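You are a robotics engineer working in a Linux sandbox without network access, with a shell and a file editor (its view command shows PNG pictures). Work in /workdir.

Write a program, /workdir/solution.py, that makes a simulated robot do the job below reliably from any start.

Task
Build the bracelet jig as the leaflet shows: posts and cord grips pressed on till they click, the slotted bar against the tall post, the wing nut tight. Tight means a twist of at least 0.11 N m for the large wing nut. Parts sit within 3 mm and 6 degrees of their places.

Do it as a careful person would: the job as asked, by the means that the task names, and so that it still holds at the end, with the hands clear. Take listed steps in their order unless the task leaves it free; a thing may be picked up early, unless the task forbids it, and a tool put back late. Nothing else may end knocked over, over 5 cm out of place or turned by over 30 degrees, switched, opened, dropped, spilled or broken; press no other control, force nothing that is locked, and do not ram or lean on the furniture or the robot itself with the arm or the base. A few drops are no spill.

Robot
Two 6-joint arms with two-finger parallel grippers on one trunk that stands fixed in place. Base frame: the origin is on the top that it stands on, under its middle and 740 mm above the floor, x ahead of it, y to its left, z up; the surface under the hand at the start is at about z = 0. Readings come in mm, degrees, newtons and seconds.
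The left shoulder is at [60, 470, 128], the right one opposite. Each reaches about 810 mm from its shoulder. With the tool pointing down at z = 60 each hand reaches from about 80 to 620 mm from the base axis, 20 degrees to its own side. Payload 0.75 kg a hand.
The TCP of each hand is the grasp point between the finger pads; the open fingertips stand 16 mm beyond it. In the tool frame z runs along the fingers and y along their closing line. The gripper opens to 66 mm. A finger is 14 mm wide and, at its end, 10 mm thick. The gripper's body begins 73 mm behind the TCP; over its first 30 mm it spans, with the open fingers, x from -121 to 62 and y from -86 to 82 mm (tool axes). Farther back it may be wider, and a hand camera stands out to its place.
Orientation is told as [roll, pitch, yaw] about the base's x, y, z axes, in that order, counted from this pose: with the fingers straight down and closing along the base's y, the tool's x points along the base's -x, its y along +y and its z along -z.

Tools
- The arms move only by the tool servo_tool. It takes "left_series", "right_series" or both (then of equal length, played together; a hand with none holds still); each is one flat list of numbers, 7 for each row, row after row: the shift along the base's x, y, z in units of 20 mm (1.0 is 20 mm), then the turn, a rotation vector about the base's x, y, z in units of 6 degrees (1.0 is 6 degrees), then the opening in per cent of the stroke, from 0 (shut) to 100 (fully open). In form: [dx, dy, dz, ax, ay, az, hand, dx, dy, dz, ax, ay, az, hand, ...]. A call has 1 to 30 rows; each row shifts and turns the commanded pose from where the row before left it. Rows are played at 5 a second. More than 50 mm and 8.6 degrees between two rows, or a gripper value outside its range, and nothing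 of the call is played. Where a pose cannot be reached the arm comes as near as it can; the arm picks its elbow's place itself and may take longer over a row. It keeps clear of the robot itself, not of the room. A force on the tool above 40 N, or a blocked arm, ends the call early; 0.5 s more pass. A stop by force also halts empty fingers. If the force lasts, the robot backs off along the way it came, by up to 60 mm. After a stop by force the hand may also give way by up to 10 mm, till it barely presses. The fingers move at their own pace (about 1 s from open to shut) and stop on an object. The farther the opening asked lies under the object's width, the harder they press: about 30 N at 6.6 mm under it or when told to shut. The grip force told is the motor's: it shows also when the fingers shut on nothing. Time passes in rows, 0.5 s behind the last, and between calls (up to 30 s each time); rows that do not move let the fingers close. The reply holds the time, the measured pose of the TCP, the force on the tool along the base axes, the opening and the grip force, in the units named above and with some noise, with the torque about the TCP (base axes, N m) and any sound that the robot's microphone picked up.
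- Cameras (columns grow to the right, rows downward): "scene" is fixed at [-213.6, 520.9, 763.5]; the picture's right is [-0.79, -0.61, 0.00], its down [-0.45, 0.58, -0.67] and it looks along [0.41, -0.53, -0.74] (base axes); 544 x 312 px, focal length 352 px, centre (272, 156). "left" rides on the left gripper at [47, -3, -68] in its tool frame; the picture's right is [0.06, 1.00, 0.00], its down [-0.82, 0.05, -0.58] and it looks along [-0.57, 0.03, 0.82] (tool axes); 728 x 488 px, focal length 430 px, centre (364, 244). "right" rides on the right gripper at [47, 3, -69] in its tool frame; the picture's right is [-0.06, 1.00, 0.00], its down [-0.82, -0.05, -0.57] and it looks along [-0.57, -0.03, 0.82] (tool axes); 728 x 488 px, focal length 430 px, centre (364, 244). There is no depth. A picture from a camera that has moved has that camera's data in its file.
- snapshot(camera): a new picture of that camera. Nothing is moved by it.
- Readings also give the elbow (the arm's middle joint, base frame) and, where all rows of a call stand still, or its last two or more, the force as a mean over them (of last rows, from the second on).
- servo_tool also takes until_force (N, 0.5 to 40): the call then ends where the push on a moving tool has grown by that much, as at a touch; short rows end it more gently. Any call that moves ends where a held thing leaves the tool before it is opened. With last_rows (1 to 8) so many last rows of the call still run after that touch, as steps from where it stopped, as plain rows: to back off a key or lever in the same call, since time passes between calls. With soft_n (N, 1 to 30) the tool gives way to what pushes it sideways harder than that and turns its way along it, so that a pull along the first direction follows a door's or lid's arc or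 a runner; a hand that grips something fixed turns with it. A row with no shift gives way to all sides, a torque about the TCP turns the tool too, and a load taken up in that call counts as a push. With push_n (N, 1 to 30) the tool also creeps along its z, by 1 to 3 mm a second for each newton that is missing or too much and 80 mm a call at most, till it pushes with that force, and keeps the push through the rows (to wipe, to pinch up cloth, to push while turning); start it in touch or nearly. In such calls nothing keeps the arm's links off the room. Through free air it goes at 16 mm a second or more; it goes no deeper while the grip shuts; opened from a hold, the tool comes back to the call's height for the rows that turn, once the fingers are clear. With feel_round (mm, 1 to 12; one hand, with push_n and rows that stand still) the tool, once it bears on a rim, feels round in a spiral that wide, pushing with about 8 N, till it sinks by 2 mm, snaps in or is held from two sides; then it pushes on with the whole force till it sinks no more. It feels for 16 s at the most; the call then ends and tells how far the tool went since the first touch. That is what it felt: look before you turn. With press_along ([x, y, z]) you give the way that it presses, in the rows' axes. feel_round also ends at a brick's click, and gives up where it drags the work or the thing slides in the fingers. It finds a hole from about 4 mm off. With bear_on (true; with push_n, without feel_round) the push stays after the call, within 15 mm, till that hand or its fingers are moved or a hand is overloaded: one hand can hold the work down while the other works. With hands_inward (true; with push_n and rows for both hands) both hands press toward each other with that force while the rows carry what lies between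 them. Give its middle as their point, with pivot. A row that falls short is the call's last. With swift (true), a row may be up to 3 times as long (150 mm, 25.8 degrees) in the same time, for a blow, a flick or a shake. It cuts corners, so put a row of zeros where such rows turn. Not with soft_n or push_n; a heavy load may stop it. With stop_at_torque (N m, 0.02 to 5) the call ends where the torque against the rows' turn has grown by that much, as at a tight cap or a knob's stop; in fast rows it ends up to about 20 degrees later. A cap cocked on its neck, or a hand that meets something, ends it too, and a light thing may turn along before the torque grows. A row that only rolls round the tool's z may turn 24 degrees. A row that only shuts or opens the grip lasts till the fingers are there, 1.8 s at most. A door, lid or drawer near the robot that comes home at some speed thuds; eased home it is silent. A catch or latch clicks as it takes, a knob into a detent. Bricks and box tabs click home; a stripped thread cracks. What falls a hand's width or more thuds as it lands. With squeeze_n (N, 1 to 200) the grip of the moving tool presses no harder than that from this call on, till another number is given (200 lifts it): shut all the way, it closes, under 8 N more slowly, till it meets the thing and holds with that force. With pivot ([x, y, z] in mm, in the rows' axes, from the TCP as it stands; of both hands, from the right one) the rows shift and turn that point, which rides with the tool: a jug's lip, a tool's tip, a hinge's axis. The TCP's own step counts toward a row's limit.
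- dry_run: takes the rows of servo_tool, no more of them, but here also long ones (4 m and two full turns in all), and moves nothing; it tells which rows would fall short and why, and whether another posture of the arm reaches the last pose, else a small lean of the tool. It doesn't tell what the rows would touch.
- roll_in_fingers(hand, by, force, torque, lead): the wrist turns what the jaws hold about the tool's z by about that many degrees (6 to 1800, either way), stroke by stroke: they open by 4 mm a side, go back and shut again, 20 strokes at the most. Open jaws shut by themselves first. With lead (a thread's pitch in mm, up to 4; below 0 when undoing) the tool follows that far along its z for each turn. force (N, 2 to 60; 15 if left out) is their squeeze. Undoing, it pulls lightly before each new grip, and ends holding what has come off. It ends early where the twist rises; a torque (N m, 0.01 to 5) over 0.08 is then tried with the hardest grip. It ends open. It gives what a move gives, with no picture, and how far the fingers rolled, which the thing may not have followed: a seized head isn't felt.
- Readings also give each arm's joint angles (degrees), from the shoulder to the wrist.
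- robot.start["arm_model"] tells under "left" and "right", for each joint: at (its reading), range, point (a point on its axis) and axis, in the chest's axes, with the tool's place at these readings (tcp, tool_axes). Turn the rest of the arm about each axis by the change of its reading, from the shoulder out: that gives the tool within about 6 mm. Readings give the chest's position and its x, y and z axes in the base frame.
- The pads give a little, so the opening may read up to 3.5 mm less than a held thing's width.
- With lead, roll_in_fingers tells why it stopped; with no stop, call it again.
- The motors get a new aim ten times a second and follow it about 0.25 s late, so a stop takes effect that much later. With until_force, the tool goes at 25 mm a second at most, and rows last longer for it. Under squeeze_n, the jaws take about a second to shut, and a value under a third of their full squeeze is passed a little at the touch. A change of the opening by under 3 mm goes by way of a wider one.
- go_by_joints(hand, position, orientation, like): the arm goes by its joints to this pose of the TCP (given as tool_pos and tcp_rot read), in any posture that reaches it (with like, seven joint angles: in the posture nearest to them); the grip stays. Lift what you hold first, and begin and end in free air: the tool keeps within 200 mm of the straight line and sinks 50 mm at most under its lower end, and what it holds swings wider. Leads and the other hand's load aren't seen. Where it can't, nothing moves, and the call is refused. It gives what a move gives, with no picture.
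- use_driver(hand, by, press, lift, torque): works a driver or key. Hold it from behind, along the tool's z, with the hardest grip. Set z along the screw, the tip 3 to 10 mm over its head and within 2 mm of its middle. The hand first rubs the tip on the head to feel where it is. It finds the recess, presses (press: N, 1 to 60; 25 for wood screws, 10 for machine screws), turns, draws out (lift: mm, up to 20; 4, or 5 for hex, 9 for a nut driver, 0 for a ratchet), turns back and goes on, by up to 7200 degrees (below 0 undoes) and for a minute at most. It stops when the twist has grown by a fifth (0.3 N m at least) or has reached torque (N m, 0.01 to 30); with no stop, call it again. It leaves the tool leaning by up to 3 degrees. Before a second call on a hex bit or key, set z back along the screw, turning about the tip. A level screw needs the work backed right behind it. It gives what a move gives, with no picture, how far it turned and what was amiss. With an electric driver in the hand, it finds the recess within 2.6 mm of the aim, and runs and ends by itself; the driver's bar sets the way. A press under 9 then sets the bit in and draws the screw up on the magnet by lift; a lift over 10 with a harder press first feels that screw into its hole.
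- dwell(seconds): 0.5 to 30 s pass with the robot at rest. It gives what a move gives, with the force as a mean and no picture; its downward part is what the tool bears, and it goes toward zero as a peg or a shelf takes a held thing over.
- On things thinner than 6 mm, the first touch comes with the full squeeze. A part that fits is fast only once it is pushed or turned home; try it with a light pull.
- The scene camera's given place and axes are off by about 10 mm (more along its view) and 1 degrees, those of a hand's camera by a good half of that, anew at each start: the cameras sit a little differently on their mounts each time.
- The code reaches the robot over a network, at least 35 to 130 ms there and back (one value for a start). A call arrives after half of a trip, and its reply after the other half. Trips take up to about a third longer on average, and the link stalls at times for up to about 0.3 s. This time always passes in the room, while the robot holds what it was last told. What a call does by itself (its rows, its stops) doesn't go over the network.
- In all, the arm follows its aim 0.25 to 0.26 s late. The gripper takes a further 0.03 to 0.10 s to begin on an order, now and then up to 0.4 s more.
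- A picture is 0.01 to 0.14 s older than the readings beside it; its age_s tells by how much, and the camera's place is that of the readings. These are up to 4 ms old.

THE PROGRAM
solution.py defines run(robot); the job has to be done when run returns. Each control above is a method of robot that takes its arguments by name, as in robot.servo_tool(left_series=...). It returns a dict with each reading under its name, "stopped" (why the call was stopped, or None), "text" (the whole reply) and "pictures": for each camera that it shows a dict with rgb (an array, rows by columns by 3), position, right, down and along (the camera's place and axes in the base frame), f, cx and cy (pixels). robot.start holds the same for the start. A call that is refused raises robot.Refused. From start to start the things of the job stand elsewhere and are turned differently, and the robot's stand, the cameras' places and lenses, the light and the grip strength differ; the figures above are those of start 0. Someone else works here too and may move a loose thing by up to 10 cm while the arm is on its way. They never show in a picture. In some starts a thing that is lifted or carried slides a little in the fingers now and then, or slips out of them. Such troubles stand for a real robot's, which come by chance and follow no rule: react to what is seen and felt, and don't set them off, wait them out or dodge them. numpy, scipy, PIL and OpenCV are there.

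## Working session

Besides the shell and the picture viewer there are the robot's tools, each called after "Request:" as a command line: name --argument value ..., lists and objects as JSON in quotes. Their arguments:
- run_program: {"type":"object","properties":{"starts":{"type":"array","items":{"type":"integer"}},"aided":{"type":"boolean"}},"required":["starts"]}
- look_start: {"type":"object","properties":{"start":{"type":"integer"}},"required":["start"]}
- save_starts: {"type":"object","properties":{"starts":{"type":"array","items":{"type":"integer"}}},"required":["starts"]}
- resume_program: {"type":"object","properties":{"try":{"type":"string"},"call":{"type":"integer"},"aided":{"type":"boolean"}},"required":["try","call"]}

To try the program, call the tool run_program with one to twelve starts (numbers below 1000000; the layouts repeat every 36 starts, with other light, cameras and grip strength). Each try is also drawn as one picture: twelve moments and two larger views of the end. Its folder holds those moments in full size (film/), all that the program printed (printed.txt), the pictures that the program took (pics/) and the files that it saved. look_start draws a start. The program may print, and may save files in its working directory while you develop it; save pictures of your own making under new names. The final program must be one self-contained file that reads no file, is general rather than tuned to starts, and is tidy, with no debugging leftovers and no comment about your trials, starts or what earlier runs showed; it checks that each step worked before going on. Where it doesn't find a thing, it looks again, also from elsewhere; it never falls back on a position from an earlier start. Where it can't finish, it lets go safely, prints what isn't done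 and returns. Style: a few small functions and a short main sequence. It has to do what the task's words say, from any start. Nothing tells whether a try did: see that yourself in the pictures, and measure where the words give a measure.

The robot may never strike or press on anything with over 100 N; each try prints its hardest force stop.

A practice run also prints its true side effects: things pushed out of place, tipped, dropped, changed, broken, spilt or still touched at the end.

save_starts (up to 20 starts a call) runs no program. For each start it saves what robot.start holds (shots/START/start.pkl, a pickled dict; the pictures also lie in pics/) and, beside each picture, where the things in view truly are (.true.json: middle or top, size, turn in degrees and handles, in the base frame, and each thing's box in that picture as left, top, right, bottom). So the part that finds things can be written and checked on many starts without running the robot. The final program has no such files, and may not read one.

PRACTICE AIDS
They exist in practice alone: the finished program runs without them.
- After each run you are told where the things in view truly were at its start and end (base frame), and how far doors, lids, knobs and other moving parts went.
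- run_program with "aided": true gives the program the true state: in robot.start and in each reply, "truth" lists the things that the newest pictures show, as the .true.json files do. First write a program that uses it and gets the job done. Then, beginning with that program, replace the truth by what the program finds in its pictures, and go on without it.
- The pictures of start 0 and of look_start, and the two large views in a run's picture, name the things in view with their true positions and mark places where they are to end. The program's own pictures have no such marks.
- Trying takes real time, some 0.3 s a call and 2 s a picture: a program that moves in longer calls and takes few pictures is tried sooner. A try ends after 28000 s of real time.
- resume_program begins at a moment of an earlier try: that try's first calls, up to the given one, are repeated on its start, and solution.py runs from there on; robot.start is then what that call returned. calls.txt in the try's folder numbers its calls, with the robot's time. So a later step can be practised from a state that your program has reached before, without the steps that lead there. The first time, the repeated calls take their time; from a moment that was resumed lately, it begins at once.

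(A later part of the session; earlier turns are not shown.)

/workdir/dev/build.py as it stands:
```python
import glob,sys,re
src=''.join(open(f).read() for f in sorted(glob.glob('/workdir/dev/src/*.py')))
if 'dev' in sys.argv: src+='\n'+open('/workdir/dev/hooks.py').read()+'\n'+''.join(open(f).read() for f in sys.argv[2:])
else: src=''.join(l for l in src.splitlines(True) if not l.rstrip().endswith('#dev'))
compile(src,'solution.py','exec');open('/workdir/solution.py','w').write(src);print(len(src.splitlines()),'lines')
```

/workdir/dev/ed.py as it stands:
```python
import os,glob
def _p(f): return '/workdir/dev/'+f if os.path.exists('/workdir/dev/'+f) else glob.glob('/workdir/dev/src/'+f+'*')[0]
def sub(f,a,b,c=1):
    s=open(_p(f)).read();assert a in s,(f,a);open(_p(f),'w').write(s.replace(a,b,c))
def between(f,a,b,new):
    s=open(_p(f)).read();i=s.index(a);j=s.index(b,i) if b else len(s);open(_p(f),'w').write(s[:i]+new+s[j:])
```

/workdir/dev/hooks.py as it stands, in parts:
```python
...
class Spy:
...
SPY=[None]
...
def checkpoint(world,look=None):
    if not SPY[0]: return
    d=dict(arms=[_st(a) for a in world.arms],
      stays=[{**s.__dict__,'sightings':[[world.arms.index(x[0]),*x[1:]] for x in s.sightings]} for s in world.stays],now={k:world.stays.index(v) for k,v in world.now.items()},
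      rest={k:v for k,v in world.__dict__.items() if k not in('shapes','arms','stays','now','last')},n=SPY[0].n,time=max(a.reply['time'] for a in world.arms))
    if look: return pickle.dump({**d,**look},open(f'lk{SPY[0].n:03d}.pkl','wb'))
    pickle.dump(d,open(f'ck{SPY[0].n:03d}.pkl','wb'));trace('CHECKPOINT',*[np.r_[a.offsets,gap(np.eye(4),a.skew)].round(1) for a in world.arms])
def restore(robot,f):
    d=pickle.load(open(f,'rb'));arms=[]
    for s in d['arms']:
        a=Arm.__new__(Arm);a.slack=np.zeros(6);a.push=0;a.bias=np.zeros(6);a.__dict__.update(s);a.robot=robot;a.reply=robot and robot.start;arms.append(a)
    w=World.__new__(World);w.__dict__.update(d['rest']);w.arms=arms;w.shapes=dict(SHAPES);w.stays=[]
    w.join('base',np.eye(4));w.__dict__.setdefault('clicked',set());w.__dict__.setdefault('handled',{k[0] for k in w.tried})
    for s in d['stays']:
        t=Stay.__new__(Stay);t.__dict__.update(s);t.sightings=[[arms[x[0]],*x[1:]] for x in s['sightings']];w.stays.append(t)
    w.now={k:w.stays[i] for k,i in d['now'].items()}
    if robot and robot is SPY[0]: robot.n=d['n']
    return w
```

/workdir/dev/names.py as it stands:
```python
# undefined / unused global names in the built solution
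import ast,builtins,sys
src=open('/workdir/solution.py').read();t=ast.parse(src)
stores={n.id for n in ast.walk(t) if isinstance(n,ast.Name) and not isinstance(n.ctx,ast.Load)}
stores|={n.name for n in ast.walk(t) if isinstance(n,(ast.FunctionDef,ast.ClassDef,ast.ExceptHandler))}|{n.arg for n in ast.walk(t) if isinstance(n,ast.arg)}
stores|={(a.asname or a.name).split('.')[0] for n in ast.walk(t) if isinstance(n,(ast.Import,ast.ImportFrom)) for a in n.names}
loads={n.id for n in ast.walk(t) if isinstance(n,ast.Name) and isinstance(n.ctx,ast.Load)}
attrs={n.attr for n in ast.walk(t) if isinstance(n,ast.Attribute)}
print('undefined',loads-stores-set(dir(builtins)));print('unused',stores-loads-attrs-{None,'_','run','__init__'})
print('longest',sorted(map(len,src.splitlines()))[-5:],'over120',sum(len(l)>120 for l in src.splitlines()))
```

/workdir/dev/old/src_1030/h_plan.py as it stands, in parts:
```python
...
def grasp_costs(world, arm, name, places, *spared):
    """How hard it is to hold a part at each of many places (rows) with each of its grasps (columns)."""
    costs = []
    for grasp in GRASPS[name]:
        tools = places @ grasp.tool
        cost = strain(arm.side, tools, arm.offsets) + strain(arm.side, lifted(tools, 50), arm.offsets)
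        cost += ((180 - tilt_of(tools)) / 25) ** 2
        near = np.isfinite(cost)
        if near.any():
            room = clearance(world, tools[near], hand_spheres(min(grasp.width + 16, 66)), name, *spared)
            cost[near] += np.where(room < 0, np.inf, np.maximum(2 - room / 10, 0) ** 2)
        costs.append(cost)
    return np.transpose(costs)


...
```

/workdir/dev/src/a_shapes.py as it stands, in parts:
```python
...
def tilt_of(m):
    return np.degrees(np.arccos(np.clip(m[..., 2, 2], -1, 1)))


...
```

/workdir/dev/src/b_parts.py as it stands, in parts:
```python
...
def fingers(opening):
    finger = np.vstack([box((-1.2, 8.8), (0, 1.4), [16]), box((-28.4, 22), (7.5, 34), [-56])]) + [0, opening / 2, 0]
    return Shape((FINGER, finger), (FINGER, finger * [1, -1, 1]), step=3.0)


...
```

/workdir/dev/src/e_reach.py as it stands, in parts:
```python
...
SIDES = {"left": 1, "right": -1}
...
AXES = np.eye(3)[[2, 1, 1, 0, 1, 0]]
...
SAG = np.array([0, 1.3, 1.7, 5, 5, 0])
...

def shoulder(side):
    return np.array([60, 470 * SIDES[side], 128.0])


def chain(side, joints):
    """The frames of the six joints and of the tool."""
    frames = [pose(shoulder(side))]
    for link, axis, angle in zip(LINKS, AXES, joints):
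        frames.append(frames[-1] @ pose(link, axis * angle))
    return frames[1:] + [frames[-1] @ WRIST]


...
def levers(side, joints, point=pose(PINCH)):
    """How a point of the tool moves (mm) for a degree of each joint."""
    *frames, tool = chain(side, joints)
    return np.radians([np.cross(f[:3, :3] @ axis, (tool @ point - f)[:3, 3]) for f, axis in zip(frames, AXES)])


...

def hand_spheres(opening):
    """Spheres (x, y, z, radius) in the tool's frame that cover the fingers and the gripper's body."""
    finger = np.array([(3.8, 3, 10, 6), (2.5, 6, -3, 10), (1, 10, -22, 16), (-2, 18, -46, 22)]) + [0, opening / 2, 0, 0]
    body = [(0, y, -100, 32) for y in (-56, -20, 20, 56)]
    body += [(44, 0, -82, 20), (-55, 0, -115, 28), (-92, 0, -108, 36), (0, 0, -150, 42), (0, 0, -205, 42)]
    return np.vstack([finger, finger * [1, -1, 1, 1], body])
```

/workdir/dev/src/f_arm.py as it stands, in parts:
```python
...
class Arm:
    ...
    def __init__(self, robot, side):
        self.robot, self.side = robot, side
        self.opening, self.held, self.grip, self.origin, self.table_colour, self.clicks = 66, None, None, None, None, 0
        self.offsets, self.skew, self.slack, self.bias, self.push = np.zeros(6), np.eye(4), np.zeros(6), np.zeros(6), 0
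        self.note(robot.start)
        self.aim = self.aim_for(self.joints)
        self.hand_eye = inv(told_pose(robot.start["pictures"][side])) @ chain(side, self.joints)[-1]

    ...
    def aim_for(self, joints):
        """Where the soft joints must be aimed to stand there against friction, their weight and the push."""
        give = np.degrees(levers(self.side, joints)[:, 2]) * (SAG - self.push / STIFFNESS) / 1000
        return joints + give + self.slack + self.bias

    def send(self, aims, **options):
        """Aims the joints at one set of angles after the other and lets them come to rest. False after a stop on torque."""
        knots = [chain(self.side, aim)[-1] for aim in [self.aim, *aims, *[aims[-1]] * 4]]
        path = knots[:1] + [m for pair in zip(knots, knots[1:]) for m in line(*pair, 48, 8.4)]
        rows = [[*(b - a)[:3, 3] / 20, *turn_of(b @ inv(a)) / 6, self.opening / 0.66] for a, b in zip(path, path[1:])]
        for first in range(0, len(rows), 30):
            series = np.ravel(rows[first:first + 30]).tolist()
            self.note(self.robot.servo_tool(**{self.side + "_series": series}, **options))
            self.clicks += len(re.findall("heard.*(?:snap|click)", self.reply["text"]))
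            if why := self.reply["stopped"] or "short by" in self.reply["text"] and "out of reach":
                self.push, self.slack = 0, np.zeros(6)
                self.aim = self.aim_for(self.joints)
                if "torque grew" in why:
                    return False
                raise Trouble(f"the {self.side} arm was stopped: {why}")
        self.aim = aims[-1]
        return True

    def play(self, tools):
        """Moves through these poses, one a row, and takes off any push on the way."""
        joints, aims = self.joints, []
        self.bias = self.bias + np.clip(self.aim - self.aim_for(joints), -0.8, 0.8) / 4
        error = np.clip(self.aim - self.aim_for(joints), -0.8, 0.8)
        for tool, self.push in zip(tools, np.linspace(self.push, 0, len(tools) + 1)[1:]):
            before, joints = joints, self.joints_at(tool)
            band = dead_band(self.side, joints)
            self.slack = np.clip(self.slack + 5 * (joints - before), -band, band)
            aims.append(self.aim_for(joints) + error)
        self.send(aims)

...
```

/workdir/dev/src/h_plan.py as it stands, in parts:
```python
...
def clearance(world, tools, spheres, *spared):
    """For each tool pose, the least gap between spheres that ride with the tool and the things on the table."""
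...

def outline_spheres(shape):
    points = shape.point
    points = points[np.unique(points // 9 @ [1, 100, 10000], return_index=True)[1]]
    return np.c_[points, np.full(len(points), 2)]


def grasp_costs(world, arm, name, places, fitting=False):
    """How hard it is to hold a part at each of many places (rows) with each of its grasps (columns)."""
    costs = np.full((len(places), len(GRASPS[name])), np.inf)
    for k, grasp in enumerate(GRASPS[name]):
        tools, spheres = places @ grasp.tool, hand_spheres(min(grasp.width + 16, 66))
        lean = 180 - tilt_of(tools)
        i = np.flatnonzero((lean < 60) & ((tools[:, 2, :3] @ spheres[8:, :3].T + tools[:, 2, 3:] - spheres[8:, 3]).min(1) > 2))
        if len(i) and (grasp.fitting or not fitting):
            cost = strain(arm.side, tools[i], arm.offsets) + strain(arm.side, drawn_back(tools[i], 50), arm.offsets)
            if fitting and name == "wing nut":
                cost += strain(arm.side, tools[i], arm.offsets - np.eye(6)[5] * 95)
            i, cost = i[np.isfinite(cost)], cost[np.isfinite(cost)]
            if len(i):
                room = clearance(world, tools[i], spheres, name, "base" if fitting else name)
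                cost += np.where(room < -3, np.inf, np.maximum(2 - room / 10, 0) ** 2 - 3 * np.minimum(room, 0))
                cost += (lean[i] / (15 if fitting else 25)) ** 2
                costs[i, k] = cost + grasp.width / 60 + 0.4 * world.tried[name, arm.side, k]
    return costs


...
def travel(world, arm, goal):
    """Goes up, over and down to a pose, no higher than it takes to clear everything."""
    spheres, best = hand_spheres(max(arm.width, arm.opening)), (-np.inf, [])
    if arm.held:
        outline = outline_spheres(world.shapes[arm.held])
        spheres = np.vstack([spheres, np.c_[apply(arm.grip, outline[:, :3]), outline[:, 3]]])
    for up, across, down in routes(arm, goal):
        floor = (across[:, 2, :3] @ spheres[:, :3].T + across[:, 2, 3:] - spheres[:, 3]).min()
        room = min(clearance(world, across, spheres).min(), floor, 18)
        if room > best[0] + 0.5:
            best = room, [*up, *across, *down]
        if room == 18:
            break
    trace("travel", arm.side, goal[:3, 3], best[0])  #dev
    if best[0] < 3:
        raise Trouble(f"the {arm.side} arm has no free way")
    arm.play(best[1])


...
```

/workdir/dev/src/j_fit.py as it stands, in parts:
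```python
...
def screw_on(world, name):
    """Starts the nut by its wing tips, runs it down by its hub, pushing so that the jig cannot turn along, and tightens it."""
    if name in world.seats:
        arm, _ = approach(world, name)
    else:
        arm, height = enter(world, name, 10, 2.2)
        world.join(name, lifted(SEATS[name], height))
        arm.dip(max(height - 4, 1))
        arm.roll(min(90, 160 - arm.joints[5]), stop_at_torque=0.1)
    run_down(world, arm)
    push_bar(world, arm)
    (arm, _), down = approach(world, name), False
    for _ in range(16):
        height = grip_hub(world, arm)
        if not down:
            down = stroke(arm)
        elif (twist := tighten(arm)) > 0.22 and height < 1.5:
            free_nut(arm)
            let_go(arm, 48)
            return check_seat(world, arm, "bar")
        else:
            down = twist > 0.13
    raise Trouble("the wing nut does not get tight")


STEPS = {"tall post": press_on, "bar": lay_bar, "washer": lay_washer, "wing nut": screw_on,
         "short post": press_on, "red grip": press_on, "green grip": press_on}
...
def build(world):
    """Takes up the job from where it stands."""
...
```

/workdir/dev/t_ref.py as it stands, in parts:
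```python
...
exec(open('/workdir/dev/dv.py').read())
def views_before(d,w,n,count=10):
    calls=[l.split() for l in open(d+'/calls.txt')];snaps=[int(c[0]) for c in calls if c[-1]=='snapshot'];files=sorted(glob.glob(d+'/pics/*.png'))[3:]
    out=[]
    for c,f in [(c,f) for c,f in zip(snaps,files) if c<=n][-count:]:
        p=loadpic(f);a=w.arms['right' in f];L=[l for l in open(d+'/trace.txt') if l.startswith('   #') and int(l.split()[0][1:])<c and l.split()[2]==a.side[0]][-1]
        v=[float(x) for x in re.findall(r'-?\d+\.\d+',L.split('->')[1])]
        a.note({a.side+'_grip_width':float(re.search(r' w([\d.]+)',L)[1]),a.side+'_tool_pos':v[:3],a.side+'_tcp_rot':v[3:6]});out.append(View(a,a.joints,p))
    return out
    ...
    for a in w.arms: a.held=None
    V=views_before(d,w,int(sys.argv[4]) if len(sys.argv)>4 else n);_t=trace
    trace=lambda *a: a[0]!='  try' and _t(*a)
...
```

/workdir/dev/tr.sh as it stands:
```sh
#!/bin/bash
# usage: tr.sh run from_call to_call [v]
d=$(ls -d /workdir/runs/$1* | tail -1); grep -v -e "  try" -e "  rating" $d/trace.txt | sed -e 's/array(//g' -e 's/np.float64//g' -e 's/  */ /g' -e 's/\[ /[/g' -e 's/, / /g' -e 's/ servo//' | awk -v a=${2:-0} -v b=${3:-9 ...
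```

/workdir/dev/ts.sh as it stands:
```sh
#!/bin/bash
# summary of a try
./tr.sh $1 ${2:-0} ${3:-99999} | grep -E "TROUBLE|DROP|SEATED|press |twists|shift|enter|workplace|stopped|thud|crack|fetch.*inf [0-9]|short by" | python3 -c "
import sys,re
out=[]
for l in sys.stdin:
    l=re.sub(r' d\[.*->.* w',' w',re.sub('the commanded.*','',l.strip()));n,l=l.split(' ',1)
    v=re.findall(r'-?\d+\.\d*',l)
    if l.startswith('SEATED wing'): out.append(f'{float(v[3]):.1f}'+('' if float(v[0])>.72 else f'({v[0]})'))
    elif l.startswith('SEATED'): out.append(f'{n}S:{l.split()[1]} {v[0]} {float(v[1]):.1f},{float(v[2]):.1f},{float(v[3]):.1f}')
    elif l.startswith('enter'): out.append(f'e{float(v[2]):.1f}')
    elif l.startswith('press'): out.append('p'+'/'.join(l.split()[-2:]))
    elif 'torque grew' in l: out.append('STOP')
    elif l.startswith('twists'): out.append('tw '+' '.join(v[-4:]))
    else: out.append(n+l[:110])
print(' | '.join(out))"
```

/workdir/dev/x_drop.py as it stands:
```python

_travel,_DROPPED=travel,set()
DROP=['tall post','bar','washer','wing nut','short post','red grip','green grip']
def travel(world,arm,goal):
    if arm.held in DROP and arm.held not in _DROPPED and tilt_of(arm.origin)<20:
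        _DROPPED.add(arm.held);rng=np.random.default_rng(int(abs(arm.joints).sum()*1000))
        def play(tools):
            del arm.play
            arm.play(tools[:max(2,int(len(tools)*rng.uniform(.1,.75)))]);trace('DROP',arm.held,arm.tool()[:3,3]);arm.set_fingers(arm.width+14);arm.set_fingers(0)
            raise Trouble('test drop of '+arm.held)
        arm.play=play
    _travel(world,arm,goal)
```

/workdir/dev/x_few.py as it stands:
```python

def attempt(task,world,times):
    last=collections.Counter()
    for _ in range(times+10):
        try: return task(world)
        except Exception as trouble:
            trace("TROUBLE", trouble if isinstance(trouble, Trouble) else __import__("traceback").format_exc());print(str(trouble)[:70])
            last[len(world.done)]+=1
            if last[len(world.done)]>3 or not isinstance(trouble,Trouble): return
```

View /workdir/dev/m.png

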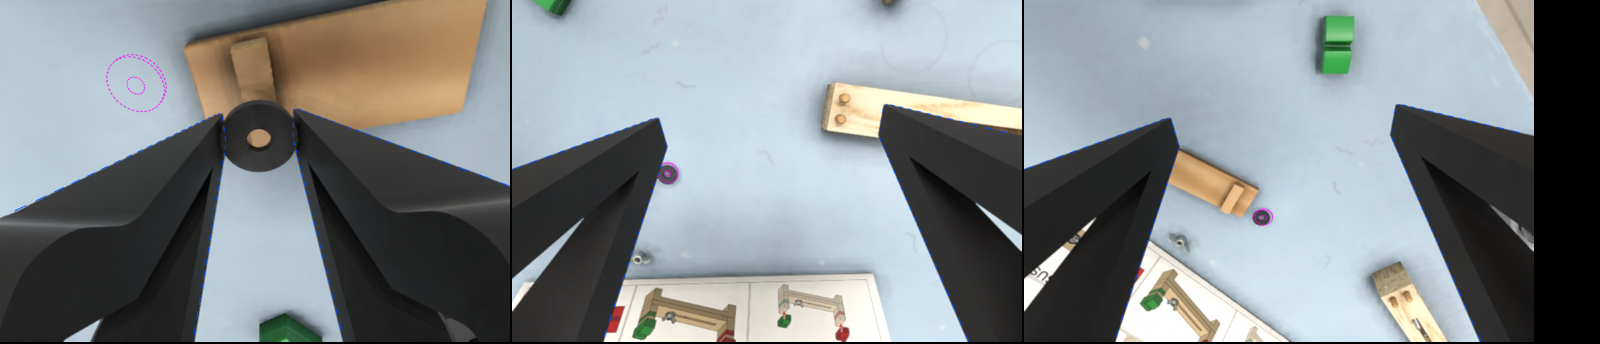

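```bash
cd /workdir/dev; sed -i 's/if c<=n\]\[-count:\]/if first<c<=n][-count:]/; s/def views_before(d,w,n,count=10)/def views_before(d,w,n,count=10,first=0)/; s/V=views_before(d,w,int(sys.argv\[4\]) if len(sys.argv)>4 else n)/V=views_before(d,w,int(sys.argv[4]),10,n) if len(sys.argv)>4 else views_before(d,w,n)/' t_ref.py; python3 t_ref.py 049 203 washer 237 | tail -5
cat > res.sh <<'EOF'
#!/bin/bash
# res.sh RUN call extra-files...: dev build that resumes from a checkpoint
f=$(ls -d /workdir/runs/$1* | tail -1)/ck$(printf %03d $2).pkl; ls $f || exit
cat > x_res.py <<EOT

def run(robot):
    robot = SPY[0] = Spy(robot)
    world = restore(robot,'$f');_ts=take_stock
    def once(w): globals()['take_stock']=_ts
    if not world.__dict__.pop('troubled',0):
        globals()['take_stock']=once
        _fh=free_hands
        def once2(w): globals()['free_hands']=_fh
        globals()['free_hands']=once2
    attempt(build, world, 10)
    attempt(withdraw, world, 3)
    print("Not done:",[name for name in STEPS if name not in world.done])
EOT
shift; shift; python3 build.py dev x_few.py x_res.py "$@"
EOF
chmod +x res.sh; python3 - <<'EOF'
from ed import *
sub('x_few.py',"            last[len(world.done)]+=1","            world.troubled=1;checkpoint(world);del world.troubled\n            last[len(world.done)]+=1+2*('not found' in str(trouble) or 'no way' in str(trouble))")
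sub('x_few.py',">3 or",">3 or 'no way' in str(trouble) or")
sub('x_drop.py',"_DROPPED=travel,set()","_DROPPED=travel,set()")
sub('x_drop.py',"arm.held not in _DROPPED and","arm.held not in world.__dict__.setdefault('dropped',set()) and")
sub('x_drop.py',"_DROPPED.add(arm.held)","world.dropped.add(arm.held)")
EOF
ls ../runs/049_start5/ck*; ./res.sh 049 194 x_drop.py
```

```text
  rating washer [ 258.4  -185.48    9.54] 5.56 [0.8  0.88]
True 1.5924608707427979
[ 261.06 -189.14    4.26] 5.726173644522924 133.87184926025657
1.3025907620479196 2.113387427286387 6.062590862699138 5.004995822906494
178 22 [ 4.41 -1.6  12.83] 10.51603741615989 [285.   0.   0.] 0.0 10.000000000000028
../runs/049_start5/ck028.pkl
../runs/049_start5/ck073.pkl
../runs/049_start5/ck091.pkl
../runs/049_start5/ck122.pkl
../runs/049_start5/ck169.pkl
../runs/049_start5/ck194.pkl
/workdir/runs/049_start5/ck194.pkl
1655 lines
```

Request:
resume_program --try "049_start5" --call 194 --aided true

```text
start 5: the program ran to its end; ended at 2273 s after 655 calls; force stops 0; side effects: none; picture: runs/050_start5/film.png
truly, at the start (base frame, mm): ruled jig base middle [209.0, 85.0, 27.0], turned -101.0 degrees; slotted jig bar middle [170.0, -104.0, 12.0], turned 170.0 degrees; tall jig post middle [170.0, -200.0, 29.0], turned 4.0 degrees; large wing nut middle [355.0, -234.0, 8.0], turned 92.0 degrees; short jig post middle [80.0, 41.0, 23.0], turned -65.0 degrees; cord grip middle [23.0, 258.0, 12.0], turned 103.0 degrees; cord grip middle [66.0, -279.0, 12.0], turned -44.0 degrees; jig leaflet middle [480.0, -172.0, 133.0], turned -90.0 degrees; hardware rest middle [263.0, -261.0, 8.0], turned -74.0 degrees; masking tape roll middle [570.0, 350.0, 12.0], turned -90.0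 degrees; sealed paste pot middle [550.0, 450.0, 42.0], turned -90.0 degrees
truly, at the end (base frame, mm): ruled jig base middle [216.0, 91.0, 27.0], turned -101.0 degrees; slotted jig bar middle [214.0, 82.0, 41.0], turned -101.0 degrees; nylon washer middle [208.0, 50.0, 42.0], turned 107.0 degrees; tall jig post middle [234.0, 185.0, 59.0], turned -101.0 degrees; large wing nut middle [208.0, 50.0, 52.0], turned 78.0 degrees; short jig post middle [198.0, -2.0, 65.0], turned -101.0 degrees; cord grip middle [234.0, 185.0, 90.0], turned 79.0 degrees; cord grip middle [198.0, -2.0, 90.0], turned 79.0 degrees; hardware rest middle [263.0, -261.0, 8.0], turned -74.0 degrees; sealed paste pot middle [550.0, 450.0, 42.0], turned -90.0 degrees; jig leaflet middle [480.0, -172.0, 133.0], turned -90.0 degrees
test drop of washer
test drop of wing nut
test drop of short post
test drop of red grip
test drop of green grip
Not done: []
```

```bash
cd /workdir/dev; ./ts.sh 050
```

```text
[204]DROP washer [269.97 -148.72 72.1 ] | [206]TROUBLE test drop of washer | [239]workplace 5.09 9.41 636 | e8.9 | [272]S:washer 0.87 0.2,0.6,-0.6 | [283]DROP wing nut [346.23 -130.26 64.95] | [285]TROUBLE test drop of wing nut | [318]workplace 5.82 10.15 1075 | e5.6 | 5.8 | 4.2 | 3.6 | 3.3 | 2.5 | [413]S:bar 0.94 -0.1,-0.1,0.1 | 4.1 | 3.7 | 3.7 | 3.4 | 2.8 | 1.8 | 1.7 | 1.4 | STOP | 1.1 | tw 0.18 0.2 0.26 0.29 | [529]S:bar 0.94 -0.5,0.0,0.3 | [539]DROP short post [116.79 32.28 136.95] | #540l n5 w31.2 heard: thud | [541]TROUBLE test drop of short post | [571]workplace 5.78 10.68 1006 | [571]shift short post 445 [110. -180. 0.] 180.0 0.0 | e7.5 | p14/1 | [619]S:short 0.87 0.2,-0.4,-0.2 | [633]DROP red grip [58.11 227.86 113.79] | #634l n5 w38.2 heard: thud | [635]TROUBLE test drop of red grip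 | [666]workplace 5.01 9.91 925 | [666]shift red grip 130 [110. 150. 0.] -30.0 0.0 | e5.5 | p14/1 | [710]S:red 0.92 -0.2,0.2,0.0 | [721]DROP green grip [122.94 -121.88 119.35] | #722r n5 w38.0 heard: thud | [723]TROUBLE test drop of green grip | [755]shift green grip 184 [95.69 -210. 24.5 ] 90.0 90.0 | [784]shift green grip 168 [110. -210. 0.] 0.0 0.0 | e5.7 | p14/1 | [842]S:green 0.96 0.1,0.2,-0.3
```

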